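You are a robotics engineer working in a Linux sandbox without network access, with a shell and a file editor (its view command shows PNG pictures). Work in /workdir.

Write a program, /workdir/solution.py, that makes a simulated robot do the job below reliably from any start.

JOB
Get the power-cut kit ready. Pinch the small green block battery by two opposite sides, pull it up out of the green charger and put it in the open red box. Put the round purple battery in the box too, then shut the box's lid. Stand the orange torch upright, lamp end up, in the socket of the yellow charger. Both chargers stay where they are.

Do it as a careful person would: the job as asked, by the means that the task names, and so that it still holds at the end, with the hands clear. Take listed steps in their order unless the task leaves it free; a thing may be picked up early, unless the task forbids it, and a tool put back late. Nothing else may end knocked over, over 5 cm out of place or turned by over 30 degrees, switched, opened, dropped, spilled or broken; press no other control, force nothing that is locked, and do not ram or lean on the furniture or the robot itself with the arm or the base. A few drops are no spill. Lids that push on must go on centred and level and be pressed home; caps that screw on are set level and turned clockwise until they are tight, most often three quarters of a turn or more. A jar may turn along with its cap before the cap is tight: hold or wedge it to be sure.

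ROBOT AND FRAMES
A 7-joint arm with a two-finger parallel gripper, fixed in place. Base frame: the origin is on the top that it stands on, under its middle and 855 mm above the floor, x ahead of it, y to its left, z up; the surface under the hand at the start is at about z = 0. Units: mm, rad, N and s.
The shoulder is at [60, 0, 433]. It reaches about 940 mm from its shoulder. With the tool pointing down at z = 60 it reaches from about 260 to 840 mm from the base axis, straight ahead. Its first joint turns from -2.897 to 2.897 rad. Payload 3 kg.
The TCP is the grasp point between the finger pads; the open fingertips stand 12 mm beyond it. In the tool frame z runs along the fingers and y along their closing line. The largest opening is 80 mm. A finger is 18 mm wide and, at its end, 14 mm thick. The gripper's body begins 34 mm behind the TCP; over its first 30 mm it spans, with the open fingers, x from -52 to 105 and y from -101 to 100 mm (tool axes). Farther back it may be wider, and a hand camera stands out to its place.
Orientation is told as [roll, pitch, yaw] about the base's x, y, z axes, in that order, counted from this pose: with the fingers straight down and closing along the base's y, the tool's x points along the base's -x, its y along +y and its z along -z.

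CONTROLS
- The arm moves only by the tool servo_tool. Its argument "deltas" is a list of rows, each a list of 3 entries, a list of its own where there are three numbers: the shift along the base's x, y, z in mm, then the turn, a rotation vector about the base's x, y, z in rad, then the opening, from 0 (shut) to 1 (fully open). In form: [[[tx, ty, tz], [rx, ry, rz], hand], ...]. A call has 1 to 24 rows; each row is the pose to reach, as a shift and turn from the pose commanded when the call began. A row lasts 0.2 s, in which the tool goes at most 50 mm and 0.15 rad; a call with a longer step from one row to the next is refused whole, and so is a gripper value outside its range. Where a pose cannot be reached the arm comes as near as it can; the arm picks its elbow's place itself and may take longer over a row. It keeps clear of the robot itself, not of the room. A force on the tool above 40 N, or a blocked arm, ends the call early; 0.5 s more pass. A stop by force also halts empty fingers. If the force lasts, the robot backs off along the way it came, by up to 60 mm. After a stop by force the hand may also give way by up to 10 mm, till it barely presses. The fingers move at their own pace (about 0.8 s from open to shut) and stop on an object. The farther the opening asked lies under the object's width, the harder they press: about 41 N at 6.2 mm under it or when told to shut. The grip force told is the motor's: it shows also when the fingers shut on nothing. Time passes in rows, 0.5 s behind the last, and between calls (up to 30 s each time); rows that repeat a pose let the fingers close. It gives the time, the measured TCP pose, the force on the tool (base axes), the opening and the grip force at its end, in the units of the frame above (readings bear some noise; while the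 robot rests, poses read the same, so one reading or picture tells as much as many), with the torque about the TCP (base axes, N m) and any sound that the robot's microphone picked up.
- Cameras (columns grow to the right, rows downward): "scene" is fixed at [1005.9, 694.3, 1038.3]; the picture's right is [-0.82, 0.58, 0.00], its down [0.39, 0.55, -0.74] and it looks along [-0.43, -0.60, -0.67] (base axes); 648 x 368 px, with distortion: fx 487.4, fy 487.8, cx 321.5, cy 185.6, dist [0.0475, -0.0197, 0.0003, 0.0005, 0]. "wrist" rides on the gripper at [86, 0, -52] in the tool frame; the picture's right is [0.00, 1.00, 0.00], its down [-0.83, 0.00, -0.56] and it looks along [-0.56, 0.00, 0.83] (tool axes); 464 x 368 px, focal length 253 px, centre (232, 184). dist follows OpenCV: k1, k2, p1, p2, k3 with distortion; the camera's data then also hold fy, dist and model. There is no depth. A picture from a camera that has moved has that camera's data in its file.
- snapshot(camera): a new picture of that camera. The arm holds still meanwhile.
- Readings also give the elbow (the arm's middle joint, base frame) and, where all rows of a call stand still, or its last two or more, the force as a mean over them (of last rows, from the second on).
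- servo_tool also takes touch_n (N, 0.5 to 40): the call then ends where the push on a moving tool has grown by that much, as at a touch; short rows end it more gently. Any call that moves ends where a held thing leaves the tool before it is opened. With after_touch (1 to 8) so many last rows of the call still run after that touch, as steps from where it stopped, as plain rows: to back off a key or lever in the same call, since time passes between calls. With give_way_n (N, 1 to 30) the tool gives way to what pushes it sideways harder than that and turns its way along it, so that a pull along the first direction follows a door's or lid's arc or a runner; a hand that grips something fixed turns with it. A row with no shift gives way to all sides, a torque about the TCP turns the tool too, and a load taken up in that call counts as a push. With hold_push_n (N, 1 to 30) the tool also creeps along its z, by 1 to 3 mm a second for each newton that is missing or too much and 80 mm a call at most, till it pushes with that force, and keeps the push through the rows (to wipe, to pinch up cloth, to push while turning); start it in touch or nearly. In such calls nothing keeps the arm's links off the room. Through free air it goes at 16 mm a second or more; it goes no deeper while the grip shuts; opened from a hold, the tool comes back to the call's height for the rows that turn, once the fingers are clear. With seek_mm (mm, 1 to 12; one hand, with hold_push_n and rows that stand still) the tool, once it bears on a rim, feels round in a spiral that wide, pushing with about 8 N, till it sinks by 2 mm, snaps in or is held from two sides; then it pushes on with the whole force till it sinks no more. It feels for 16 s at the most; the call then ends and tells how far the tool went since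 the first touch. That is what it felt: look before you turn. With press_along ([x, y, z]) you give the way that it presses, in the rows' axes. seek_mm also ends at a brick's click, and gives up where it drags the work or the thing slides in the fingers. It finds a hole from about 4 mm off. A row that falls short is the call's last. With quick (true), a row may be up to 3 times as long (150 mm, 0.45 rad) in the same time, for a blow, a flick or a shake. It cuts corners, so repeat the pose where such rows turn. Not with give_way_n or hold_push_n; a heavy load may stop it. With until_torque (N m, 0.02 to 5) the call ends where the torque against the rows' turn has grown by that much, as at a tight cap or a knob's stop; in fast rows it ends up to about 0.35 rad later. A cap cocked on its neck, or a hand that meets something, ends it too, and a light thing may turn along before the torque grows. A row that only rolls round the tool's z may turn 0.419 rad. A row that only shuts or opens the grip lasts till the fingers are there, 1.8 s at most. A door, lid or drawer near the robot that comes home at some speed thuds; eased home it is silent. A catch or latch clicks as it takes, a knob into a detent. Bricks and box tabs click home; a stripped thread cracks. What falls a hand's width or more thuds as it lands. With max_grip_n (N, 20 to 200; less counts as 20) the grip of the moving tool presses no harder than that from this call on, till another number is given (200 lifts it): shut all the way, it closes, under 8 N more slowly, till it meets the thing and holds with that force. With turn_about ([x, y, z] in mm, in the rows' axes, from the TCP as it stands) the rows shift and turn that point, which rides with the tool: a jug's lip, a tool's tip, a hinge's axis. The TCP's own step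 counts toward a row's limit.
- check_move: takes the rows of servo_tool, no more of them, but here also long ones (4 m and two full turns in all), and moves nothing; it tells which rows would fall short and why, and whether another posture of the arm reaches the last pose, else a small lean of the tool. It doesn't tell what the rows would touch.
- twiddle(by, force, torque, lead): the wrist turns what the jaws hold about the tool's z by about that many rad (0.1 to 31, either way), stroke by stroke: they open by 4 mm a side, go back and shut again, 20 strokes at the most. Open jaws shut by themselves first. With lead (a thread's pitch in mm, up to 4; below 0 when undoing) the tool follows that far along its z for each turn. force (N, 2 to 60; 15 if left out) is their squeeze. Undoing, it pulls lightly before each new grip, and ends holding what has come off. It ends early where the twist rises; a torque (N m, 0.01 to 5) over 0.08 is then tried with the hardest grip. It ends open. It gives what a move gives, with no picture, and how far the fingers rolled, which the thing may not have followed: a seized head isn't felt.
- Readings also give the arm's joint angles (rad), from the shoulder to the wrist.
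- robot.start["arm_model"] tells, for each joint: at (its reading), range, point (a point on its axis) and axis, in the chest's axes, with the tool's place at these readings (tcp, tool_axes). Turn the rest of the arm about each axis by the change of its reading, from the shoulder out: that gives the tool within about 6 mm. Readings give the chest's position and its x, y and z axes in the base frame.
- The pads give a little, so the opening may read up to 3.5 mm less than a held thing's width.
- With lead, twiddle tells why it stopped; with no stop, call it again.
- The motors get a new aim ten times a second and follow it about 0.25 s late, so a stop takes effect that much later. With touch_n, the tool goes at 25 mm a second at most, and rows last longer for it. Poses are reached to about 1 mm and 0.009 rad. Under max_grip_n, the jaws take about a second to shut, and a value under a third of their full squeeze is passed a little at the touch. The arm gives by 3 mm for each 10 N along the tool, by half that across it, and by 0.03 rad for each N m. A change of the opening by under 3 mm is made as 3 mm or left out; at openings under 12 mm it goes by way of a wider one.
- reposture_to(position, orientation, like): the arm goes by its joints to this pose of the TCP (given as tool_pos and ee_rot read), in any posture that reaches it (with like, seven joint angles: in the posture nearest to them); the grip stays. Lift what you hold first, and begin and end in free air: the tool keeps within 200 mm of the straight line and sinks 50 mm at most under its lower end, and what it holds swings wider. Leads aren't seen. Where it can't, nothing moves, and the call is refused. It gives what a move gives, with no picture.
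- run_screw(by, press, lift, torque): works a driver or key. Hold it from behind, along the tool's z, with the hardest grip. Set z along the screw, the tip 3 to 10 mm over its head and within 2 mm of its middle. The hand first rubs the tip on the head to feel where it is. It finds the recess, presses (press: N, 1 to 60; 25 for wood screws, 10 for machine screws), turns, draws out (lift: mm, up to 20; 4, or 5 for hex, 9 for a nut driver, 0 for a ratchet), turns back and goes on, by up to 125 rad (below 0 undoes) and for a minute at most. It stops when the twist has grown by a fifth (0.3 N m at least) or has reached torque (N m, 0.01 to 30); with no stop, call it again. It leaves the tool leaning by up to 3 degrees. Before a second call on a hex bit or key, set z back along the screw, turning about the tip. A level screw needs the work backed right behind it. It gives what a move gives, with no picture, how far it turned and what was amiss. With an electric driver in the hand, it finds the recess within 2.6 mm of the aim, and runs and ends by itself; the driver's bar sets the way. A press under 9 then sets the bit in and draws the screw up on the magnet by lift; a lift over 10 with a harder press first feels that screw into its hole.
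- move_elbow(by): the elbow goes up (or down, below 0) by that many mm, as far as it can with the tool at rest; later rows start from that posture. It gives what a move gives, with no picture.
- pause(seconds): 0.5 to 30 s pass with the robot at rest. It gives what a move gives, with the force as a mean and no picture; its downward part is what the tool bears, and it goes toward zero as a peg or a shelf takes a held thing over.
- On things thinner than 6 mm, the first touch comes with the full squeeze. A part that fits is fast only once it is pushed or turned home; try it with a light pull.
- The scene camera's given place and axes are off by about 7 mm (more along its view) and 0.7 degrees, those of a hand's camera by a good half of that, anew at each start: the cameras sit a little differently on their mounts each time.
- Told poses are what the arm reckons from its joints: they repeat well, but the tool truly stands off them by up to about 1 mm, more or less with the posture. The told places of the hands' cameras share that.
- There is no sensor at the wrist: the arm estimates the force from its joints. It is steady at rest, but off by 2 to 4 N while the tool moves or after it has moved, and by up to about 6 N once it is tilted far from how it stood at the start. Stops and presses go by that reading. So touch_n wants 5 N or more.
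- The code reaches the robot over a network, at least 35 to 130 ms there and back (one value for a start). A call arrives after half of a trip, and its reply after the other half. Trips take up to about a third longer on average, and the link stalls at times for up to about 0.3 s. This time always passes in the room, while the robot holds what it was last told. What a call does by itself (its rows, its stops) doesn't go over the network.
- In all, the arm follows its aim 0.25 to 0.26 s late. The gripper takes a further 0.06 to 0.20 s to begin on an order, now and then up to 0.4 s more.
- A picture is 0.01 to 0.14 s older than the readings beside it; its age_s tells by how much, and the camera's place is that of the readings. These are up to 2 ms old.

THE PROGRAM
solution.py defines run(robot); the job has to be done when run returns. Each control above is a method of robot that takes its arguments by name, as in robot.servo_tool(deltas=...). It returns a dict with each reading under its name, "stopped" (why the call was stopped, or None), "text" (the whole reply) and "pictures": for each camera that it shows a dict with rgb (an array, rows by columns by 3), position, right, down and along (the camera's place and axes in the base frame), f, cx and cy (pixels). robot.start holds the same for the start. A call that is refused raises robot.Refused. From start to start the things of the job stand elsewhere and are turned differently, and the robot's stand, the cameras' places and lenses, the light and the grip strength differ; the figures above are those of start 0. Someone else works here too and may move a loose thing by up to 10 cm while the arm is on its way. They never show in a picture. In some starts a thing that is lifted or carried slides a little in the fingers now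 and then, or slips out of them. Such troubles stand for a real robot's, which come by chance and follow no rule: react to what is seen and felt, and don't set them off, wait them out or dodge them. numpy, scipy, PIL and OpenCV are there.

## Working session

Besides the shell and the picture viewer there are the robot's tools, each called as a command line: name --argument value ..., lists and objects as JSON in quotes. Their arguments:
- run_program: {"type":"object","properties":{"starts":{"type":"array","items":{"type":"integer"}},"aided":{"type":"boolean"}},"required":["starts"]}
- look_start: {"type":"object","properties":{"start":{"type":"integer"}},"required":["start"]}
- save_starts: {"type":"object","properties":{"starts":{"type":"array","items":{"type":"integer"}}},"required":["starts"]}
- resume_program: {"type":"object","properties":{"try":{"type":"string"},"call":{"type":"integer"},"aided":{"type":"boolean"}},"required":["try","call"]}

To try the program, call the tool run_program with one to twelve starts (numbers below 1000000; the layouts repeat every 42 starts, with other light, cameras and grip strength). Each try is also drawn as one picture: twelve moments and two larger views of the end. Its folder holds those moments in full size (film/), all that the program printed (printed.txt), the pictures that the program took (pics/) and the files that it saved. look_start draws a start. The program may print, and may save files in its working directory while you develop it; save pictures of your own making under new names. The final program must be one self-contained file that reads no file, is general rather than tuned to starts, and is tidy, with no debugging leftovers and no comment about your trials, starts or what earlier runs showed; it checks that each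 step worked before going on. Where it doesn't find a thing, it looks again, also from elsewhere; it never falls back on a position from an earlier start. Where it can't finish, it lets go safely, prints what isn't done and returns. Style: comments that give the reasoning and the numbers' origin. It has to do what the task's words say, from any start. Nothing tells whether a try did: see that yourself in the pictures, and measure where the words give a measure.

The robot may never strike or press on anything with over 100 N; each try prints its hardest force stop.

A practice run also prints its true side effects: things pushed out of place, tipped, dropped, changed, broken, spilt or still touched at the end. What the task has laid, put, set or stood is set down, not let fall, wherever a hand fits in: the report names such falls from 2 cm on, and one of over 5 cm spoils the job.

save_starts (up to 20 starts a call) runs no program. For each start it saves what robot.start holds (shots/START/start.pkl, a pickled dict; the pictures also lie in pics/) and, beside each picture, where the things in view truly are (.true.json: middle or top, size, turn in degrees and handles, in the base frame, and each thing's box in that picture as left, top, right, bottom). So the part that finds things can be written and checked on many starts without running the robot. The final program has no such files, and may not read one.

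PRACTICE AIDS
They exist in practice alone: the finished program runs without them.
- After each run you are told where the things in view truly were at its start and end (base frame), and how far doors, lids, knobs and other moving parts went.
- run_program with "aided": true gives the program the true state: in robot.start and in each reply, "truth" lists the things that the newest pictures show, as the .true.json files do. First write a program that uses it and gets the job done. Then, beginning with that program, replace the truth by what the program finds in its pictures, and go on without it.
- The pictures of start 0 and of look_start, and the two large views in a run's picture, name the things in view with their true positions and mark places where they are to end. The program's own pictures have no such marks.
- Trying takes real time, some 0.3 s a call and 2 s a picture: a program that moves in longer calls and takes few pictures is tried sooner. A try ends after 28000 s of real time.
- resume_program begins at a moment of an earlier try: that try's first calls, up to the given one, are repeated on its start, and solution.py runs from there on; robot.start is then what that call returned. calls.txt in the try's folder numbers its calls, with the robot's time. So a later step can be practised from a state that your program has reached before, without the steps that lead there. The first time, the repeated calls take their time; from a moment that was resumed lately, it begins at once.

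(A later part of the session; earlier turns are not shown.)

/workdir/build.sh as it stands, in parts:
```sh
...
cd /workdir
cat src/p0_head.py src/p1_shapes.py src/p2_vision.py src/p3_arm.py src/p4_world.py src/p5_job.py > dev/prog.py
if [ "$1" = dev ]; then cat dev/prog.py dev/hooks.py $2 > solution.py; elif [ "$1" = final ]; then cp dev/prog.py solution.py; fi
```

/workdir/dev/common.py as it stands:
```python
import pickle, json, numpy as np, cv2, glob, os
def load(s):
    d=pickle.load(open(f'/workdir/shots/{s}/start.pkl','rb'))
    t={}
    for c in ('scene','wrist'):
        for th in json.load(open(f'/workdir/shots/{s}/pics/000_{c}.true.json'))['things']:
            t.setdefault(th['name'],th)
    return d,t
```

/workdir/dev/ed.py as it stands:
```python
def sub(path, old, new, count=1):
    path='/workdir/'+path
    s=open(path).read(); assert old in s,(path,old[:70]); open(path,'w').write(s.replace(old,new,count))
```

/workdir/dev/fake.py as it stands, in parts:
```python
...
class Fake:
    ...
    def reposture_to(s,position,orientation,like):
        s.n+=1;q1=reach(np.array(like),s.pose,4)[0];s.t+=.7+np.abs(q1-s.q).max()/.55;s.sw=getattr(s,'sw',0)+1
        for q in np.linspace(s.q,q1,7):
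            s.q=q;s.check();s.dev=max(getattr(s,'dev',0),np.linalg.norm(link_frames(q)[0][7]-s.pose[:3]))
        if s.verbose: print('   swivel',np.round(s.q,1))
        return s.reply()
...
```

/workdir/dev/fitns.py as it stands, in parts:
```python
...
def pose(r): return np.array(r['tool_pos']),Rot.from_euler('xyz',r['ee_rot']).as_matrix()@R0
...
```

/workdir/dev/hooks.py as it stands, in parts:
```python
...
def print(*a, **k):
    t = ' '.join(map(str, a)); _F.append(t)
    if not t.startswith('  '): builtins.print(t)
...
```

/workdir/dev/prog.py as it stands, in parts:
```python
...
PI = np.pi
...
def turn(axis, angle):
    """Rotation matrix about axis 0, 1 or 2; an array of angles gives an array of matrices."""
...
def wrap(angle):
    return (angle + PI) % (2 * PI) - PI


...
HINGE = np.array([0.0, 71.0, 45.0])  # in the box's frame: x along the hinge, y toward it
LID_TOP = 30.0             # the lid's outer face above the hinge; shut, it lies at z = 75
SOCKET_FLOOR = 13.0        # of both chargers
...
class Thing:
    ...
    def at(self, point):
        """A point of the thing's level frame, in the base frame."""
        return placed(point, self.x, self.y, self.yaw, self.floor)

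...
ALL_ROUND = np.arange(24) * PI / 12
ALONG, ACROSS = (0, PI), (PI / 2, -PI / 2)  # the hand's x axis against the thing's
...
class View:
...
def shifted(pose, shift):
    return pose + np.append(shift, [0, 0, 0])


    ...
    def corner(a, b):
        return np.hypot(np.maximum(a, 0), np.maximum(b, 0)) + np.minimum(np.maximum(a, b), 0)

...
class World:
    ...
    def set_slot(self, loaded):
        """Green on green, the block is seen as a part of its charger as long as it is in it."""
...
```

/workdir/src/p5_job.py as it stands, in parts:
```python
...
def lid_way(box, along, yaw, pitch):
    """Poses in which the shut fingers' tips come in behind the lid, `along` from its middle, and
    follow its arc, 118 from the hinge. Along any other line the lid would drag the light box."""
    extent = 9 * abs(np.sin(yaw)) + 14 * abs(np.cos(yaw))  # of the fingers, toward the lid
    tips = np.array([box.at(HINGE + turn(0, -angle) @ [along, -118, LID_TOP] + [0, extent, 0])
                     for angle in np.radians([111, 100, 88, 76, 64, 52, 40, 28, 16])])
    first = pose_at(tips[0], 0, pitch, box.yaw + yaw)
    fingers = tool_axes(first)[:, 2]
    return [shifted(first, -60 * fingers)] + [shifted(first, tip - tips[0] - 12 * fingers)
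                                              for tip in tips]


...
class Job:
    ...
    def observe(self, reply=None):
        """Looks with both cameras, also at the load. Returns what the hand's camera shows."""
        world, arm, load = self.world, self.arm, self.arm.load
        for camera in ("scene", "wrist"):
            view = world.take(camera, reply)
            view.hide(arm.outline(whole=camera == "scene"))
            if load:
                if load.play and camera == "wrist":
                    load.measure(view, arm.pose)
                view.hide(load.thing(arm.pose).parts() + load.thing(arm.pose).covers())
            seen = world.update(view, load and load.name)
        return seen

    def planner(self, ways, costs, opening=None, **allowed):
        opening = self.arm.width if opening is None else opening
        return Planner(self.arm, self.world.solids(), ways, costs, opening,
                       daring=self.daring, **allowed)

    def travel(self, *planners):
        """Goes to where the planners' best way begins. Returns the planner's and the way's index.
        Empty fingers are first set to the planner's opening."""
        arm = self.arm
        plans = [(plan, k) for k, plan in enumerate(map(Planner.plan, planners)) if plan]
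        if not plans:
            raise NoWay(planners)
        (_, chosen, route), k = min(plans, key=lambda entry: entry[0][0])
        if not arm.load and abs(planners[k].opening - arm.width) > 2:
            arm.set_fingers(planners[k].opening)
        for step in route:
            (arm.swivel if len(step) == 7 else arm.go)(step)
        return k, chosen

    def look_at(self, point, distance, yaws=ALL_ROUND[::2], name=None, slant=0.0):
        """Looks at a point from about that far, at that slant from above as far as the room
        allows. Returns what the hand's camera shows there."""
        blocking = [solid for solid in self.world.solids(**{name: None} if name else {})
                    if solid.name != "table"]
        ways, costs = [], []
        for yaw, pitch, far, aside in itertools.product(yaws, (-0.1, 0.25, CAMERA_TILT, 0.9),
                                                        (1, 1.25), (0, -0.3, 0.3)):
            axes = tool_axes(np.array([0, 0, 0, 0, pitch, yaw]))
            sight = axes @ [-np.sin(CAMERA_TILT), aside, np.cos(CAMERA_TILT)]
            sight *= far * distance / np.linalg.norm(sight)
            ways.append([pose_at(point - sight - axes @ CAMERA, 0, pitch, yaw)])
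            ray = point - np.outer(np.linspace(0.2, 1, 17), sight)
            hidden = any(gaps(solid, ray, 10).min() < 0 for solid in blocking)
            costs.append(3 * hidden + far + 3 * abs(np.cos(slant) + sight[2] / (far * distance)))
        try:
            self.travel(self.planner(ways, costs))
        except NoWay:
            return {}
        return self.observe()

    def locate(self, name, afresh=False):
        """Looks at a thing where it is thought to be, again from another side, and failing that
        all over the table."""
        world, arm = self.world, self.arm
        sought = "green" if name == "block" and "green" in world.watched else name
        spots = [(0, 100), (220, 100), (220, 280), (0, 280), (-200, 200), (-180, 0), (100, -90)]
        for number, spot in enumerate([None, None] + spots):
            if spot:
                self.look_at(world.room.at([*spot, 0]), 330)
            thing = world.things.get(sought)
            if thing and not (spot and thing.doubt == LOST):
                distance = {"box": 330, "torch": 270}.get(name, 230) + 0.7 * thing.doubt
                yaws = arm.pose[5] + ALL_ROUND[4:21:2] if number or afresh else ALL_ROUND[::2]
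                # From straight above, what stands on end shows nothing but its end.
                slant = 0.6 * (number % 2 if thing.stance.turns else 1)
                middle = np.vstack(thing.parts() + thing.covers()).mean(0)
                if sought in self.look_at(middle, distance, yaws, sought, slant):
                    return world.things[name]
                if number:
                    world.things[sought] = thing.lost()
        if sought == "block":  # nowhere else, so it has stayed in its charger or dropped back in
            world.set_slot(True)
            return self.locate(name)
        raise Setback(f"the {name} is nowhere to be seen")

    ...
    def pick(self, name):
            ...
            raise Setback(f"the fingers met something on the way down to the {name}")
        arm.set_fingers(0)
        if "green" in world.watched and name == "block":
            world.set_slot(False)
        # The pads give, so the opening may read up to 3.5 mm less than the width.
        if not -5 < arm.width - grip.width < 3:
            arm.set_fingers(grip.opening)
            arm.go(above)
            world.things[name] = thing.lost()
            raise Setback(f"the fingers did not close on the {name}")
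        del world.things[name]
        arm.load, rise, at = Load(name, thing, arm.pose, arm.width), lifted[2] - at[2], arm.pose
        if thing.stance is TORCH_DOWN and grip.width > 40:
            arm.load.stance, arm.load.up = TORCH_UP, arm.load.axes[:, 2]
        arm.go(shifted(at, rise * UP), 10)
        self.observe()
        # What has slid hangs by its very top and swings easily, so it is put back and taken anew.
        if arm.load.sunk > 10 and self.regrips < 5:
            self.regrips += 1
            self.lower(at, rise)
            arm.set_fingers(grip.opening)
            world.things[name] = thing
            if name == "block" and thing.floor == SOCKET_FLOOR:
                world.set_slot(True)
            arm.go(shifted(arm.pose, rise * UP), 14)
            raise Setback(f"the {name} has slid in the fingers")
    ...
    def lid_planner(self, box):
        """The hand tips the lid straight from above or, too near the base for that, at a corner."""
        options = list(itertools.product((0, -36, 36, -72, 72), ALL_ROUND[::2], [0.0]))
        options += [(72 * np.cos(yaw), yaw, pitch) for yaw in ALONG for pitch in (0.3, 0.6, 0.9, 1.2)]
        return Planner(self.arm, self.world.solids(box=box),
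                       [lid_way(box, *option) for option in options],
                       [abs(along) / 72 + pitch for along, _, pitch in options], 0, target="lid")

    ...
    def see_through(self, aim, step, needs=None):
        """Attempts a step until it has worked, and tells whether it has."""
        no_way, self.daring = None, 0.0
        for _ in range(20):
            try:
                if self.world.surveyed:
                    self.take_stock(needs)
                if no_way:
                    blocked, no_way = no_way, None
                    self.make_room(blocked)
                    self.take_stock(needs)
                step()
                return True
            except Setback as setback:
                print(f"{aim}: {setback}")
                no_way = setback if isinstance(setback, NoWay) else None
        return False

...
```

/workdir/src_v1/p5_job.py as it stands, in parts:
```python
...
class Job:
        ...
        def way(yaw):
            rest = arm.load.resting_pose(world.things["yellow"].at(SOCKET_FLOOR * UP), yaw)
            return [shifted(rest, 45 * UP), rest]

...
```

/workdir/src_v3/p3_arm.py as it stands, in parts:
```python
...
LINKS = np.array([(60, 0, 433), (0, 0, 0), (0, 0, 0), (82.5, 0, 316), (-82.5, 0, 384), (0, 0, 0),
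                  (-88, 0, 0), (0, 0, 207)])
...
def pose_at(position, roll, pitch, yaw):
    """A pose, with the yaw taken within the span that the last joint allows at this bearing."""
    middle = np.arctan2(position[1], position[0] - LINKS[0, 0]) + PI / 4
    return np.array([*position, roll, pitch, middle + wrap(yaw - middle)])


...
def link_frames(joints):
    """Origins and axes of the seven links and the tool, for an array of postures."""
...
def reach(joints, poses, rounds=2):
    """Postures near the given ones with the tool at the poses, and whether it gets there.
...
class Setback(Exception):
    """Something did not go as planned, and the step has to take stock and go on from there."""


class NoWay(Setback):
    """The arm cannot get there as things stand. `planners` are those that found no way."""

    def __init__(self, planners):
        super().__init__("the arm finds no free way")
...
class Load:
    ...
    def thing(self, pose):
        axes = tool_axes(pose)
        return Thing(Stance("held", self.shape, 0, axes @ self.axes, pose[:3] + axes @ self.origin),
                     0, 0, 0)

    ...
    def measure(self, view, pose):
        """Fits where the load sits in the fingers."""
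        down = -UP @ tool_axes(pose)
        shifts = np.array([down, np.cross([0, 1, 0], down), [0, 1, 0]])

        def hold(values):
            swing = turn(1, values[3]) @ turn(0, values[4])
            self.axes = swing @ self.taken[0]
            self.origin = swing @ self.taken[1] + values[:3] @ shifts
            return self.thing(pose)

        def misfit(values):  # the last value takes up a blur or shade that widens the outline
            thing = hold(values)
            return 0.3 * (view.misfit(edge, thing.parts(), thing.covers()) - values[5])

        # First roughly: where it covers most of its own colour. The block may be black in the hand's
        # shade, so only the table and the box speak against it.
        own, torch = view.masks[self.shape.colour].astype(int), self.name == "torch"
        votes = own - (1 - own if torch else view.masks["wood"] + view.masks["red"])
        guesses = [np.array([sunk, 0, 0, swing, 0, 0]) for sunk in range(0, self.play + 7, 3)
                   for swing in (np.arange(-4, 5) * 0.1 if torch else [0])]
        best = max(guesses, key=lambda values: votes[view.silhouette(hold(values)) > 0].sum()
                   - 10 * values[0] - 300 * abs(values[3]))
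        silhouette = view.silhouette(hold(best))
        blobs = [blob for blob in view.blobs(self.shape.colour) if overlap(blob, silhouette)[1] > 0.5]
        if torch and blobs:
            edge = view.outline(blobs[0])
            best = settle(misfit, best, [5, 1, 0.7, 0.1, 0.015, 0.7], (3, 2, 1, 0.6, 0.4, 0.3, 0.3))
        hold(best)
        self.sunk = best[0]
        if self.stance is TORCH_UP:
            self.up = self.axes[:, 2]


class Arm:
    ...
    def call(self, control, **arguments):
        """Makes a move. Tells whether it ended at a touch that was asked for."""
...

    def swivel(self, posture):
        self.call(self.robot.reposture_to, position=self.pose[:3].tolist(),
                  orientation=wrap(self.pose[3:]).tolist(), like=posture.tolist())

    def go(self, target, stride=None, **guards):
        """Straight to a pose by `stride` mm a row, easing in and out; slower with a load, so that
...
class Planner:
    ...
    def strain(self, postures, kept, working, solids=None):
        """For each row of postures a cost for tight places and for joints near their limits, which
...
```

View /tmp/sheet.png

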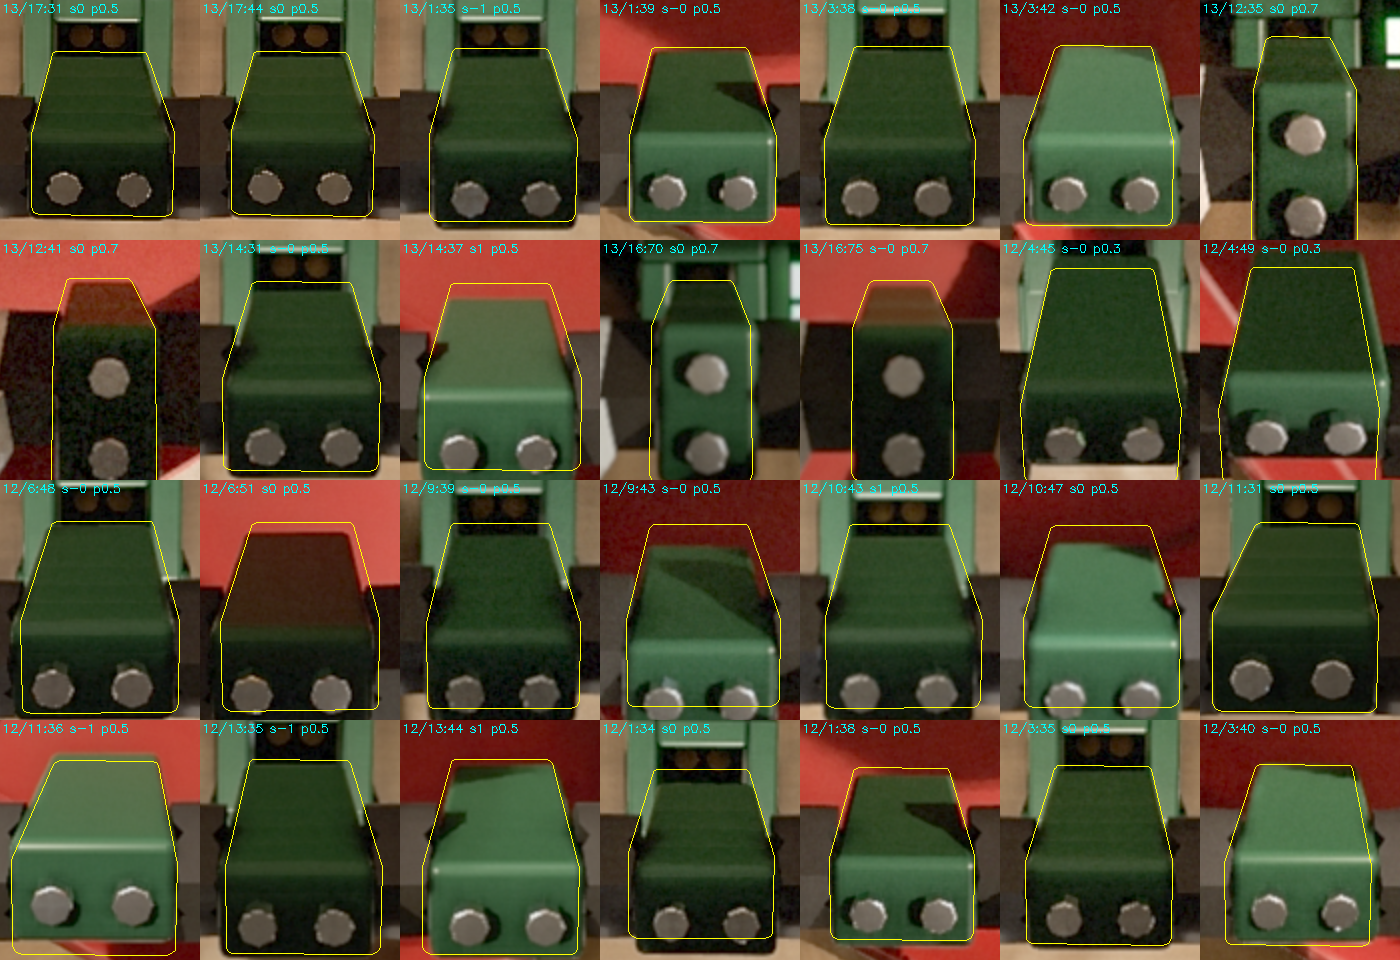

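```bash
cd /workdir/dev && python - <<'E'
from ed import sub
sub('src/p3_arm.py','''        """Fits where the load sits in the fingers."""''','''        """Fits where the torch sits in the fingers. The batteries, dark in the hand's shade, show
        too little for that."""''')
sub('src/p3_arm.py','''        # First roughly: where it covers most of its own colour. The block may be black in the hand's
        # shade, so only the table and the box speak against it.
        own, torch = view.masks[self.shape.colour].astype(int), self.name == "torch"
        votes = own - (1 - own if torch else view.masks["wood"] + view.masks["red"])
        guesses = [np.array([sunk, 0, 0, swing, 0, 0]) for sunk in range(0, self.play + 7, 3)
                   for swing in (np.arange(-4, 5) * 0.1 if torch else [0])]
''','''        # First roughly: where it covers most of its own colour and least of any other.
        votes = 2 * view.masks[self.shape.colour].astype(int) - 1
        guesses = [np.array([sunk, 0, 0, swing, 0, 0]) for sunk in range(0, self.play + 7, 3)
                   for swing in np.arange(-4, 5) * 0.1]
''')
sub('src/p3_arm.py','if torch and blobs:','if blobs:')
sub('src/p5_job.py','if load.play and camera == "wrist":','if load.name == "torch" and camera == "wrist":')
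sub('src/p5_job.py','''            world.things[name] = thing
            if name == "block" and thing.floor == SOCKET_FLOOR:
                world.set_slot(True)
''','''            world.things[name] = thing
''')
sub('src/p5_job.py','self.regrips < 5','self.regrips < 10')
E
cd .. && ./build.sh && cd dev && cat ev.py && python ev.py $(cd ../runs; ls -d 010* 011* 012* 013*) | cut -c1-260; python fake.py 8 v | cut -c1-150 | sed -n '28,75p'
```

```text
"""carry events: for each hold, the calls with time, pose, width and true offset of the thing below the TCP"""
from vb import *
TN={'torch':'orange torch','cell':'torch battery','block':'charged spare battery'}
for run in sys.argv[1:]:
    L=logs(run);hold=None;line=''
    for n,e in enumerate(L[1:],1):
        r=e[1]
        if e[0]=='servo': w=r['gripper_width'];p=np.array(r['tool_pos']);clock=r['clock']
        if e[0]=='servo':
            h=e[2].get('deltas',[[0,0,None]])[-1][2]
            if hold is None and h==0 and w>10: hold=(r['clock'],p,w);line=f'{run[4:]} [{n}] w{w:.0f}:';continue
            if hold and (h or w<hold[2]/2):
                ev='OUT' if not h else 'rel'
                line+=f' {ev}@{r["clock"]-hold[0]:.1f}s d{np.linalg.norm(p-hold[1]):.0f} z{p[2]-hold[1][2]:.0f}'
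                if 'OUT' in line or '!' in line: print(line)
                hold=None
        elif hold and 'wrist' in r['pictures']:
            name='torch' if 50<hold[2]<54 else 'cell' if hold[2]>29 else 'block'
            t=[t for t in r.get('truth',[]) if t['name']==TN[name]]
            if t:
                off=p[2]-t[0]['centre'][2];o0={'torch':hold[1][2]-86,'block':hold[1][2]-(37.5 if hold[1][2]>45 else 24.5),'cell':hold[1][2]-16}[name]
                line+=f' ({clock-hold[0]:.1f}s d{np.linalg.norm(p-hold[1]):.0f} sunk{off-o0:.0f}{"!" if off-o0>6 else ""} tilt{t[0].get("tilt")})'
start2 [79] w52: (1.5s d22 sunk22! tilt0) OUT@9.9s d159 z64
start0 [113] w52: (1.7s d25 sunk24! tilt0) rel@5.9s d24 z24
start1 [48] w59: (1.6s d25 sunk-0 tilt0) OUT@7.1s d237 z83
start1 [122] w52: (1.6s d25 sunk-0 tilt0) (8.6s d363 sunk30! tilt9) (12.0s d356 sunk29! tilt5) (15.3s d404 sunk29! tilt12) (62.3s d205 sunk26! tilt19) rel@67.2s d198 z25
start1 [188] w51: (1.6s d25 sunk65! tilt86) (12.9s d191 sunk128! tilt1) rel@18.6s d170 z128
start10 [113] w52: (1.6s d25 sunk12! tilt1) rel@7.6s d12 z12
start10 [132] w51: (1.7s d25 sunk0 tilt0) OUT@5.0s d80 z61
start10 [153] w52: (1.6s d24 sunk17! tilt1) rel@7.2s d17 z17
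start10 [174] w52: (1.5s d25 sunk-0 tilt0) (5.4s d94 sunk0 tilt0) OUT@10.9s d185 z44
start10 [197] w52: (1.6s d24 sunk21! tilt0) rel@7.4s d21 z21
start10 [216] w52: (1.6s d25 sunk22! tilt1) rel@7.3s d22 z22
start13 [60] w31: (1.6s d24 sunk-0 tilt1) OUT@5.4s d65 z37
start3 [54] w31: (1.6s d25 sunk0 tilt1) OUT@8.0s d132 z52
start4 [66] w31: (1.7s d25 sunk0 tilt3) OUT@5.7s d54 z44
start4 [137] w52: (1.7s d25 sunk25! tilt0) rel@6.2s d25 z25
start6 [35] w26: OUT@1.9s d48 z48
start6 [68] w32: OUT@2.2s d28 z28
start12 [58] w31: (1.8s d30 sunk-0 tilt0) OUT@5.6s d82 z82
start12 [115] w52: (1.7s d30 sunk23! tilt0) rel@7.4s d24 z24
start17 [160] w52: (1.9s d31 sunk31! tilt1) (8.6s d246 sunk217! tilt159) OUT@11.1s d195 z163
   47 [428.  55. 169.] [ 0.    0.59 -1.57] [ 0.5  0.2 -0.5  2.7  1.3  0.7  0.5] 50.0 {}
   48 [421.  24.  75.] [0.   0.   0.35] [ 0.2  0.5  0.1  2.7  0.8 -0.1 -0.9] 50.0 {}
   49 [421.  24.  34.] [ 0.   -0.    0.35] [ 0.   0.7  0.2  2.6  0.7 -0.2 -0.9] 50.0 {}
   50 [372.   6.  34.] [ 0.   -0.    0.35] [-0.2  0.7  0.3  2.7  0.7 -0.3 -0.9] 50.0 {}
   51 [379.   9.  34.] [ 0.   -0.    0.35] [-0.2  0.7  0.3  2.7  0.7 -0.3 -0.9] 50.0 {}
   52 [379.   9.  75.] [ 0.   -0.    0.35] [-0.1  0.5  0.3  2.8  0.7 -0.2 -0.9] 50.0 {}
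   53 [506.  84. 323.] [0.   0.59 1.05] [ 1.1  0.2 -0.8  2.2 -0.3  1.3 -0.6] 50.0 {}
   56 [506.  84. 323.] [0.   0.59 1.05] [ 1.1  0.2 -0.8  2.2 -0.3  1.3 -0.6] 80.0 {}
   57 [427. 149. 324.] [0.   0.59 1.05] [ 1.3  0.  -0.7  2.3 -0.3  1.3 -0.4] 80.0 {}
   58 [671. -66. 216.] [0.   0.02 1.77] [ 0.4  0.6 -0.5  2.   0.4  0.7 -2.1] 80.0 {}
   59 [629. -50.  61.] [ 0.   -0.45  2.37] [-0.   0.9 -0.2  1.7  0.5  1.  -2.9] 80.0 {}
   62 [629. -50.  61.] [ 0.   -0.45  2.37] [-0.   0.9 -0.2  1.7  0.5  1.  -2.9] 80.0 {}
   63 [614. -36.  18.] [ 0.   -0.45  2.37] [ 0.   1.  -0.1  1.7  0.5  0.9 -2.9] 80.0 {}
   64 [614. -36.  18.] [ 0.   -0.45  2.37] [ 0.   1.  -0.1  1.7  0.5  0.9 -2.9] 59 {}
   65 [614. -36.  48.] [ 0.   -0.45  2.37] [ 0.   0.9 -0.1  1.8  0.5  0.9 -2.9] 59 {}
   68 [701. -65.  69.] [ 0.   -0.45  2.37] [-0.   1.1 -0.2  1.3  0.4  1.2 -2.8] 59 {}
   swivel [-0.1  1.1 -0.1  1.3  0.4  1.2 -2.7]
   70 [ 586. -103.   69.] [ 0.   -0.32  1.36] [-0.1  0.7 -0.1  2.1  0.9  0.5 -2.4] 59 {}
   71 [ 471. -141.   69.] [ 0.   -0.2   0.35] [-0.2  0.6 -0.   2.4  1.6  0.1 -2.1] 59 {}
   72 [400. -12.  70.] [ 0.   -0.2   0.35] [ 0.2  0.5 -0.1  2.5  2.4  0.1 -2.6] 59 {}
   75 [400. -12.  70.] [ 0.   -0.2   0.35] [ 0.2  0.5 -0.1  2.5  2.4  0.1 -2.6] 59 {}
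   76 [400. -12.  23.] [ 0.   -0.2   0.35] [ 0.3  0.7 -0.2  2.4  2.5  0.2 -2.6] 59 {'stopped': 'the force on the tool changed by as much as was asked'
   77 [400. -12.  23.] [ 0.   -0.2   0.35] [ 0.3  0.7 -0.2  2.4  2.5  0.2 -2.6] 69.0 {}
   78 [400. -12.  95.] [ 0.   -0.2   0.35] [ 0.1  0.5 -0.   2.5  2.3  0.1 -2.5] 69.0 {}
   79 [344. -18. 156.] [ 0.  -0.1  0. ] [-0.3  0.3  0.5  2.7  2.3 -0.2 -2.2] 69.0 {}
   82 [365.   9. 178.] [ 0.  -0.1  0. ] [-0.5  0.3  0.7  2.6  2.5 -0.3 -2.3] 69.0 {}
   83 [250. 134. 188.] [ 0.   -0.1  -0.52] [ 0.4  0.1  0.5  2.8  2.6 -0.3 -1.2] 69.0 {}
   84 [301. 118. 200.] [ 0.   -0.1  -0.52] [ 0.1  0.1  0.5  2.7  2.6 -0.4 -1.5] 69.0 {}
   swivel [-0.3  0.2  1.   2.7  2.4 -0.4 -1.2]
   88 [321. -82. 200.] [ 0.   -0.1  -0.52] [-1.1  0.2  1.   2.7  2.5 -0.3 -2.1] 69.0 {}
the lid shut: the box is nowhere to be seen
   91 [301. 118. 200.] [ 0.   -0.1  -0.52] [-0.3  0.2  1.   2.7  2.4 -0.4 -1.2] 69.0 {}
   94 [321. -82. 200.] [ 0.   -0.1  -0.52] [-1.1  0.2  1.   2.7  2.5 -0.3 -2.1] 69.0 {}
the lid shut: the box is nowhere to be seen
   97 [301. 118. 200.] [ 0.   -0.1  -0.52] [-0.3  0.2  1.   2.7  2.4 -0.4 -1.2] 69.0 {}
   100 [321. -82. 200.] [ 0.   -0.1  -0.52] [-1.1  0.2  1.   2.7  2.5 -0.3 -2.1] 69.0 {}
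the lid shut: the box is nowhere to be seen
   103 [301. 118. 200.] [ 0.   -0.1  -0.52] [-0.3  0.2  1.   2.7  2.4 -0.4 -1.2] 69.0 {}
   106 [321. -82. 200.] [ 0.   -0.1  -0.52] [-1.1  0.2  1.   2.7  2.5 -0.3 -2.1] 69.0 {}
the lid shut: the box is nowhere to be seen
   109 [301. 118. 200.] [ 0.   -0.1  -0.52] [-0.3  0.2  1.   2.7  2.4 -0.4 -1.2] 69.0 {}
   112 [321. -82. 200.] [ 0.   -0.1  -0.52] [-1.1  0.2  1.   2.7  2.5 -0.3 -2.1] 69.0 {}
the lid shut: the box is nowhere to be seen
   115 [301. 118. 200.] [ 0.   -0.1  -0.52] [-0.3  0.2  1.   2.7  2.4 -0.4 -1.2] 69.0 {}
   118 [321. -82. 200.] [ 0.   -0.1  -0.52] [-1.1  0.2  1.   2.7  2.5 -0.3 -2.1] 69.0 {}
the lid shut: the box is nowhere to be seen
   121 [301. 118. 200.] [ 0.   -0.1  -0.52] [-0.3  0.2  1.   2.7  2.4 -0.4 -1.2] 69.0 {}
   124 [321. -82. 200.] [ 0.   -0.1  -0.52] [-1.1  0.2  1.   2.7  2.5 -0.3 -2.1] 69.0 {}
```

```bash
cd /workdir/dev && python - <<'E'
from ed import sub
sub('src/p3_arm.py','''    def swivel(self, posture):
        self.call(self.robot.reposture_to, position=self.pose[:3].tolist(),
                  orientation=wrap(self.pose[3:]).tolist(), like=posture.tolist())
''','''    def reposture(self, posture, pose):
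        """Straight in the joints to a posture, in which the tool has that pose."""
        self.call(self.robot.reposture_to, position=pose[:3].tolist(),
                  orientation=wrap(pose[3:]).tolist(), like=posture.tolist())
        self.pose[3:] = pose[3:] + wrap(self.pose[3:] - pose[3:])
''')
sub('src/p5_job.py','''        for step in route:
            (arm.swivel if len(step) == 7 else arm.go)(step)
        return k, chosen
''','''        for step in route:
            if len(step) == 7:
                arm.reposture(step, arm.pose)
            else:
                arm.go(step)
        return k, chosen

    def unwind(self):
        """Near the base the wrist may come to bend backward, and no straight move of the tool leads
        out of that. So the arm goes by its joints to its usual posture, a little higher up."""
        arm = self.arm
        poses = np.array([pose_at(arm.pose[:3] + offset, 0, 0, yaw) for yaw in ALL_ROUND[::2]
                          for offset in itertools.product((0, 60, 120), (-60, 0, 60), (60, 120, 200))])
        bearings = np.arctan2(poses[:, 1], poses[:, 0] - LINKS[0, 0])
        usual = np.tile([0, 0.2, 0, 2.3, 0, 0.6, 0], (len(poses), 1))
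        usual[:, 0], usual[:, 6] = bearings, bearings - poses[:, 5]
        postures, reached = reach(usual, poses, 10)
        lines = np.linspace(arm.joints, postures, 30, axis=1)
        # The robot itself bounds how far the tool may stray from the straight line on the way.
        strays = link_frames(lines)[0][..., 7, :] - np.linspace(arm.pose, poses, 30, axis=1)[..., :3]
        kept = reached & (np.linalg.norm(strays, axis=-1).max(1) < 120) & (strays[..., 2].min(1) > -40)
        costs = (self.planner(poses, []).strain(lines, kept, False)
                 + np.abs(postures - arm.joints).sum(1) / 10)
        if np.isfinite(costs.min()):
            arm.reposture(postures[costs.argmin()], poses[costs.argmin()])
''')
sub('src/p5_job.py','''        arm = self.arm
        plans = [''','''        arm = self.arm
        if not arm.load and abs(arm.joints[4]) > PI / 2 and arm.joints[5] < 0.1:
            self.unwind()
        plans = [''')
sub('dev/fake.py','''s.n+=1;q1=reach(np.array(like),s.pose,4)[0];''','''s.n+=1;s.pose=np.r_[position,s.pose[3:]+wrap(np.array(orientation)-s.pose[3:])];q1=reach(np.array(like),s.pose,4)[0];''')
E
cd .. && ./build.sh && cd dev && python fake.py 8 v | cut -c1-150 | sed -n '45,62p'; python fake.py 8; DIAG=6 python fake.py 35 2>&1 | cut -c1-200; grep -n "^35\|^15" layouts.txt | cut -c1-300
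```

```text
   70 [ 586. -103.   69.] [ 0.   -0.32  1.36] [-0.1  0.7 -0.1  2.1  0.9  0.5 -2.4] 59 {}
   71 [ 471. -141.   69.] [ 0.   -0.2   0.35] [-0.2  0.6 -0.   2.4  1.6  0.1 -2.1] 59 {}
   72 [400. -12.  70.] [ 0.   -0.2   0.35] [ 0.2  0.5 -0.1  2.5  2.4  0.1 -2.6] 59 {}
   75 [400. -12.  70.] [ 0.   -0.2   0.35] [ 0.2  0.5 -0.1  2.5  2.4  0.1 -2.6] 59 {}
   76 [400. -12.  23.] [ 0.   -0.2   0.35] [ 0.3  0.7 -0.2  2.4  2.5  0.2 -2.6] 59 {'stopped': 'the force on the tool changed by as much as was asked'
   77 [400. -12.  23.] [ 0.   -0.2   0.35] [ 0.3  0.7 -0.2  2.4  2.5  0.2 -2.6] 69.0 {}
   78 [400. -12.  95.] [ 0.   -0.2   0.35] [ 0.1  0.5 -0.   2.5  2.3  0.1 -2.5] 69.0 {}
   swivel [-0.2  0.  -0.   2.7 -0.   0.4 -2.3]
   80 [402.  24. 162.] [0.   0.59 1.57] [ 0.2  0.2  0.   2.7 -1.   0.7 -0.4] 69.0 {}
   83 [484.  89. 315.] [0.   0.59 1.57] [ 0.3 -0.   0.1  2.4 -0.6  1.1 -0.8] 69.0 {}
   86 [484.  89. 315.] [0.   0.59 1.57] [ 0.3 -0.   0.1  2.4 -0.6  1.1 -0.8] 0.0 {}
   87 [573.  79. 204.] [0.  0.  1.4] [ 0.   0.3  0.1  2.3 -0.1  0.5 -1.2] 0.0 {}
   90 [573.  79. 156.] [0.  0.  1.4] [ 0.   0.4  0.1  2.3 -0.1  0.4 -1.2] 0.0 {}
   91 [408.  19. 118.] [0.  0.  1.4] [ 0.   0.3  0.   2.8 -0.2  0.  -1.2] 0.0 {}
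   92 [408.  19. 168.] [0.  0.  1.4] [-0.1  0.1  0.1  2.9 -0.1  0.2 -1.3] 0.0 {}
   93 [424.  67. 292.] [0.   0.59 1.57] [ 0.1 -0.2  0.3  2.6 -0.6  1.  -0.7] 0.0 {}
   96 [378.   9. 117.] [0.   0.   2.62] [-0.3  0.3  0.1  2.8 -1.1  0.  -1.8] 0.0 {}
   97 [378.   9.  87.] [0.   0.   2.62] [-0.   0.5 -0.2  2.7 -1.3 -0.1 -1.5] 0.0 {'heard': 'click', 'stopped': 'the force on the tool changed by as mu
8 OK  205s 130c 48p sw3 dev147 cpu19 [('unreached', 53)] ['draw[-0. -1.]'] NOWAY
from [ 45.5 382.5 314.5   0.    0.6   1.6] q [ 1.9  0.  -0.3  2.3  0.   1.4  0. ] target lid load None
   [-24.  429.4 117.8   0.    0.3   3.1] sw5 okTrue lee-0.03@4 gap -9 ('stand', [3, 0, 55, 0, 60])
   [-24.  429.4 117.8   0.    0.3   3.1] sw0 okTrue lee-0.03@4 gap -11 ('stand', [4, 0, 78, 0, 57])
   [-31.6 429.9 110.7   0.    1.2   3.1] sw4 okTrue lee0.52@4 gap -11 ('stand', [4, 0, 78, 0, 57])
   [-20.1 434.1 118.4   0.    0.    4.6] sw0 okTrue lee-0.14@4 gap -9 ('stand', [4, 0, 78, 0, 57])
   [-20.1 434.1 118.4   0.    0.    1.5] sw7 okTrue lee-0.14@4 gap -9 ('stand', [4, 0, 78, 0, 57])
   [-20.4 429.1 118.4   0.    0.    3.1] sw6 okTrue lee-0.15@4 gap -9 ('stand', [3, 0, 55, 0, 60])
^ 35
128:15 tool [319.2, -104.1, 425.0] [0.0, 0.0, 0.002] cam [659.3 697.  631.7] 487.4 (368, 648, 3) 253.0 (368, 464, 3) False
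282:35 tool [154.1, 504.5, 340.3] [0.002, -0.002, 0.002] cam [-357.2  789.3  916.7] 487.4 (368, 648, 3) 253.0 (368, 464, 3) False
```

```bash
cd /workdir/dev && sed -n 282,286p layouts.txt | cut -c1-220; python fake.py 35 v 2>&1 | cut -c1-170 | sed -n '38,62p'
```

```text
35 tool [154.1, 504.5, 340.3] [0.002, -0.002, 0.002] cam [-357.2  789.3  916.7] 487.4 (368, 648, 3) 253.0 (368, 464, 3) False
     charged spare battery centre=[220, 550, 38] size=[26, 17, 49] yaw=-90 tilt=0
     lunch box centre=[50, 404, 22] size=[210, 138, 43] yaw=176 tilt=0
     torch battery centre=[141, 687, 16] size=[32, 59, 32] yaw=-102 tilt=0
     second lunch box lid centre=[42, 292, 110] handles=[[41, 291, 181]] axis=[1, -07, 0] pivot=[45, 333, 45] now=105
   62 [ 81. 550. 159.] [0.   0.3  0.91] [ 1.8  0.6 -0.3  2.   0.5  0.9  0.3] 32 {}
   63 [ 21. 413. 159.] [0.   0.3  2.02] [ 2.   0.3 -0.3  2.5 -0.   0.7 -0.3] 32 {}
   64 [ 21. 413.  69.] [0.   0.3  2.02] [ 1.9  0.6 -0.2  2.4  0.1  0.5 -0.3] 32 {}
   67 [ 21. 413.  69.] [0.   0.3  2.02] [ 1.9  0.6 -0.2  2.4  0.1  0.5 -0.3] 32 {}
   68 [ 21. 413.  22.] [0.   0.3  2.02] [ 1.9  0.7 -0.2  2.3  0.1  0.4 -0.3] 32 {'stopped': 'the force on the tool changed by as much as was asked'}
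   69 [ 21. 413.  22.] [0.   0.3  2.02] [ 1.9  0.7 -0.2  2.3  0.1  0.4 -0.3] 42.0 {}
   70 [ 21. 413.  94.] [0.   0.3  2.02] [ 1.9  0.5 -0.2  2.4  0.   0.5 -0.3] 42.0 {}
   71 [ 18. 460. 162.] [0.   0.59 1.57] [ 1.9  0.5 -0.3  2.   0.2  1.2 -0.1] 42.0 {}
   74 [ 46. 382. 315.] [0.   0.59 1.57] [ 1.9  0.  -0.3  2.3  0.   1.4  0. ] 42.0 {}
the lid shut: the arm finds no free way
the lid shut: the arm finds no free way
   77 [  9. 361. 315.] [0.   0.59 2.62] [ 2.1 -0.1 -0.2  2.5 -0.4  1.2 -0.5] 42.0 {}
   80 [  9. 361. 315.] [0.   0.59 2.62] [ 2.1 -0.1 -0.2  2.5 -0.4  1.2 -0.5] 42.0 {}
the lid shut: the arm finds no free way
the lid shut: the arm finds no free way
   83 [ 46. 382. 315.] [0.   0.59 1.57] [ 1.9  0.  -0.3  2.3  0.   1.4  0. ] 42.0 {}
   86 [ 46. 382. 315.] [0.   0.59 1.57] [ 1.9  0.  -0.3  2.3  0.   1.4  0. ] 42.0 {}
the lid shut: the arm finds no free way
the lid shut: the arm finds no free way
   89 [  9. 361. 315.] [0.   0.59 2.62] [ 2.1 -0.1 -0.2  2.5 -0.4  1.2 -0.5] 42.0 {}
   92 [  9. 361. 315.] [0.   0.59 2.62] [ 2.1 -0.1 -0.2  2.5 -0.4  1.2 -0.5] 42.0 {}
the lid shut: the arm finds no free way
the lid shut: the arm finds no free way
   95 [ 46. 382. 315.] [0.   0.59 1.57] [ 1.9  0.  -0.3  2.3  0.   1.4  0. ] 42.0 {}
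   98 [ 46. 382. 315.] [0.   0.59 1.57] [ 1.9  0.  -0.3  2.3  0.   1.4  0. ] 42.0 {}
```

View /workdir/shots/35/pics/000_scene.png

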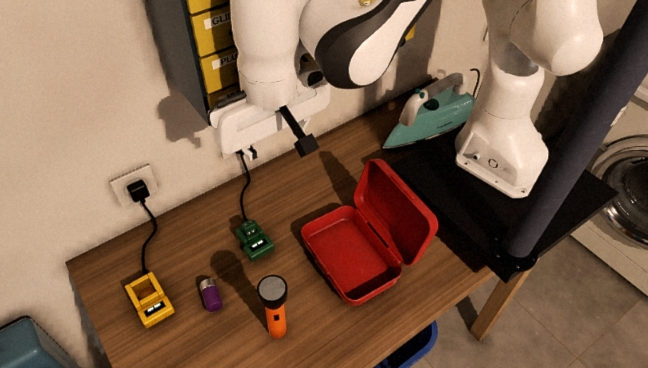

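```bash
cd /workdir/dev && python - <<'E'
from ed import sub
sub('src/p5_job.py','''    extent = 9 * abs(np.sin(yaw)) + 14 * abs(np.cos(yaw))  # of the fingers, toward the lid
''','''    # How far the fingers stand out toward the lid, up to its rim where they lean over it.
    extent = (9 + 35 * abs(pitch)) * abs(np.sin(yaw)) + 14 * abs(np.cos(yaw))
''')
sub('src/p5_job.py','''        """The hand tips the lid straight from above or, too near the base for that, at a corner."""
''','''        """The hand tips the lid straight from above or, too near the base for that, leaning over
        the box or out to one side."""
''')
sub('src/p5_job.py','''        options += [(72 * np.cos(yaw)''','''        options += [(along, yaw, -lean * np.sin(yaw))
                    for along in (0, -36, 36) for yaw in ACROSS for lean in (0.15, 0.3)]
        options += [(72 * np.cos(yaw)''')
sub('src/p5_job.py','[abs(along) / 72 + pitch for','[abs(along) / 72 + abs(pitch) for')
E
cd .. && ./build.sh && cd dev && python fake.py 35 15;  python fake.py 35 v 2>&1 | cut -c1-170 | sed -n '45,56p'; DIAG=6 python fake.py 35 2>&1 | cut -c1-200
```

```text
35 BAD 145s 130c 66p sw3 dev8 cpu29  ['draw[-0. -1.]', 'draw[-0. -1.]', 'draw[-0. -1.]', 'draw[-0. -1.]', 'draw[-0. -1.]', 'draw[-0. -1.]', 'draw[-0. -1.]', 'draw[-0. -1.]', 'draw[-0. -1.]', 'draw[-0. -1.]'] NOWAY | lid shut, torch in its charger, hand clear
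15 OK  162s 118c 46p sw3 dev13 cpu12   
   71 [ 18. 460. 162.] [0.   0.59 1.57] [ 1.9  0.5 -0.3  2.   0.2  1.2 -0.1] 42.0 {}
   74 [ 46. 382. 315.] [0.   0.59 1.57] [ 1.9  0.  -0.3  2.3  0.   1.4  0. ] 42.0 {}
the lid shut: the arm finds no free way
the lid shut: the arm finds no free way
   77 [  9. 361. 315.] [0.   0.59 2.62] [ 2.1 -0.1 -0.2  2.5 -0.4  1.2 -0.5] 42.0 {}
   80 [  9. 361. 315.] [0.   0.59 2.62] [ 2.1 -0.1 -0.2  2.5 -0.4  1.2 -0.5] 42.0 {}
the lid shut: the arm finds no free way
the lid shut: the arm finds no free way
   83 [ 46. 382. 315.] [0.   0.59 1.57] [ 1.9  0.  -0.3  2.3  0.   1.4  0. ] 42.0 {}
   86 [ 46. 382. 315.] [0.   0.59 1.57] [ 1.9  0.  -0.3  2.3  0.   1.4  0. ] 42.0 {}
the lid shut: the arm finds no free way
the lid shut: the arm finds no free way
from [ 45.5 382.5 314.5   0.    0.6   1.6] q [ 1.9  0.  -0.3  2.3  0.   1.4  0. ] target lid load None
   [ 15.4 424.7 117.8   0.   -0.3   4.6] sw2 okTrue lee-0.02@4 gap 0 ('stand', [3, 0, 55, 0, 60])
   [ 15.4 424.7 117.8   0.    0.3   1.5] sw5 okTrue lee-0.02@4 gap 5 ('stand', [3, 0, 55, 0, 60])
   [ 15.4 424.7 117.8   0.   -0.3   4.6] sw3 okTrue lee-0.02@4 gap 27 ('torch', [7, 92, 0, -60, 23])
   [ 15.4 424.7 117.8   0.    0.3   1.5] sw0 okTrue lee-0.02@4 gap 31 ('stand', [3, 0, 55, 0, 60])
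   [ 15.4 424.7 117.8   0.   -0.3   4.6] sw4 okTrue lee-0.02@4 gap 27 ('torch', [7, 92, 0, -60, 23])
   [ 15.4 424.7 117.8   0.    0.3   1.5] sw1 okTrue lee-0.02@4 gap 41 ('stand', [4, 0, 78, 0, 57])
^ 35
```

```bash
cd /workdir/dev && python - <<'E'
from ed import sub
sub('src/p5_job.py','for lean in (0.15, 0.3)]','for lean in (0.2, 0.4)]')
sub('src/p5_job.py','return [shifted(first, -60 * fingers)]','return [shifted(first, -66 * fingers)]')
sub('src/p5_job.py','return [shifted(first, -66 * fingers)]','return [shifted(first, -60 * fingers)]')
E
cd .. && ./build.sh && cd dev && python fake.py 35 15;  python fake.py 35 v 2>&1 | cut -c1-170 | sed -n '45,56p'; python - <<'E'
from common import load
d,t=load(35)
for j in d['arm_model']['joints'] if isinstance(d['arm_model'],dict) and 'joints' in d['arm_model'] else [d['arm_model']]: print(j if len(str(j))<300 else str(j)[:900])
E
```

```text
35 OK  176s 122c 46p sw4 dev11 cpu13 [('lid', 7, 83)]  
15 OK  161s 118c 46p sw3 dev13 cpu12 [('lid', 7, 80)]  
   71 [ 18. 460. 162.] [0.   0.59 1.57] [ 1.9  0.5 -0.3  2.   0.2  1.2 -0.1] 42.0 {}
   74 [ 46. 382. 315.] [0.   0.59 1.57] [ 1.9  0.  -0.3  2.3  0.   1.4  0. ] 42.0 {}
   77 [ 46. 382. 315.] [0.   0.59 1.57] [ 1.9  0.  -0.3  2.3  0.   1.4  0. ] 0.0 {}
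   78 [ 39. 334. 289.] [0.  0.4 1.5] [ 1.9 -0.2 -0.3  2.6 -0.   1.1  0.1] 0.0 {}
   79 [ 49. 290. 284.] [0.  0.4 1.5] [ 1.9 -0.3 -0.3  2.8 -0.1  1.1  0.2] 0.0 {}
   80 [ 40. 263. 200.] [0.  0.4 1.5] [ 2.  -0.1 -0.3  2.9  0.   0.8  0.1] 0.0 {}
   83 [ 39. 245. 155.] [0.  0.4 1.5] [ 2.   0.1 -0.3  2.9  0.1  0.6  0. ] 0.0 {}
   84 [ 51. 420. 117.] [0.  0.4 1.5] [ 1.9  0.5 -0.3  2.3  0.3  0.8 -0.1] 0.0 {}
   85 [ 51. 420. 167.] [0.  0.4 1.5] [ 1.9  0.4 -0.3  2.4  0.2  0.9 -0.1] 0.0 {}
   86 [ 50. 446. 292.] [0.   0.59 1.57] [ 1.9  0.3 -0.4  2.1  0.1  1.4 -0.1] 0.0 {}
   89 [ 53. 453. 117.] [-0.    0.    1.57] [ 1.8  0.4 -0.2  2.5  0.4  0.2 -0.3] 0.0 {}
   90 [ 53. 453.  87.] [0.   0.   1.57] [ 1.8  0.5 -0.1  2.5  0.4  0.2 -0.3] 0.0 {'heard': 'click', 'stopped': 'the force on the tool changed by as much as was asked'}
{'at': [1.29399, 0.01484, 0.09268, 2.30314, -0.00297, 0.82257, 1.38649], 'range': [[-2.86234, 2.86234], [-1.72788, 1.72788], [-2.86234, 2.86234], [0.10472, 3.03687], [-2.86234, 2.86234], [-0.57596, 3.12414], [-3.64774, 2.07694]], 'point': [[60.0, 0.0, 0.0], [60.0, 0.0, 0.0], [61.3, 4.5, 316.0], [76.4, 85.6, 314.8], [137.9, 417.7, 114.4], [137.9, 417.7, 114.4], [153.9, 504.4, 7.5]], 'axis': [[0.0, 0.0, 1.0], [-0.962, 0.2732, 0.0], [0.004, 0.0142, 0.9999], [-0.9831, 0.183, 0.0014], [0.1333, 0.7214, -0.6795], [-0.9835, 0.1811, -0.0007], [0.0009, 0.001, -1.0]], 'slides': [False, False, False, False, False, False, False], 'tcp': [154.0, 504.5, -92.5], 'tool_axes': [[-1.0, -0.0022, -0.0009], [-0.0022, 1.0, 0.001], [0.0009, 0.001, -1.0]]}
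```

```bash
cd /workdir/dev && python - <<'E'
from ed import sub
sub('src/p5_job.py','''    # How far the fingers stand out toward the lid, up to its rim where they lean over it.
    extent = (9 + 35 * abs(pitch)) * abs(np.sin(yaw)) + 14 * abs(np.cos(yaw))
    tips = np.array([box.at(HINGE + turn(0, -angle) @ [along, -118, LID_TOP] + [0, extent, 0])
''','''    # Fingers that lean over the lid have to keep farther back, and higher for the palm's sake.
    lean = abs(pitch * np.sin(yaw))
    extent = 9 * abs(np.sin(yaw)) + 14 * abs(np.cos(yaw)) + 25 * lean
    spot = [along, -118 - 25 * lean, LID_TOP]
    tips = np.array([box.at(HINGE + turn(0, -angle) @ spot + [0, extent, 0])
''')
# a lost thing is not searched for twenty times
sub('src/p3_arm.py','''    """Something did not go as planned, and the step has to take stock and go on from there."""
''','''    """Something did not go as planned, and the step has to take stock and go on from there.
    It uses up that many of the step's attempts."""

    def __init__(self, what, attempts=1):
        super().__init__(what)
        self.attempts = attempts
''')
sub('src/p5_job.py','''raise Setback(f"the {name} is nowhere to be seen")''','''raise Setback(f"the {name} is nowhere to be seen", attempts=7)''')
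sub('src/p5_job.py','''        no_way, self.daring = None, 0.0
        for _ in range(20):
''','''        no_way, attempts, self.daring = None, 24, 0.0
        while attempts > 0:
''')
sub('src/p5_job.py','''                no_way = setback if isinstance''','''                attempts -= setback.attempts
                no_way = setback if isinstance''')
E
cd .. && ./build.sh dev && cd dev && python fake.py 35 15
```

```text
35 OK  174s 120c 46p sw4 dev11 cpu12   
15 OK  168s 120c 46p sw4 dev13 cpu12   
```

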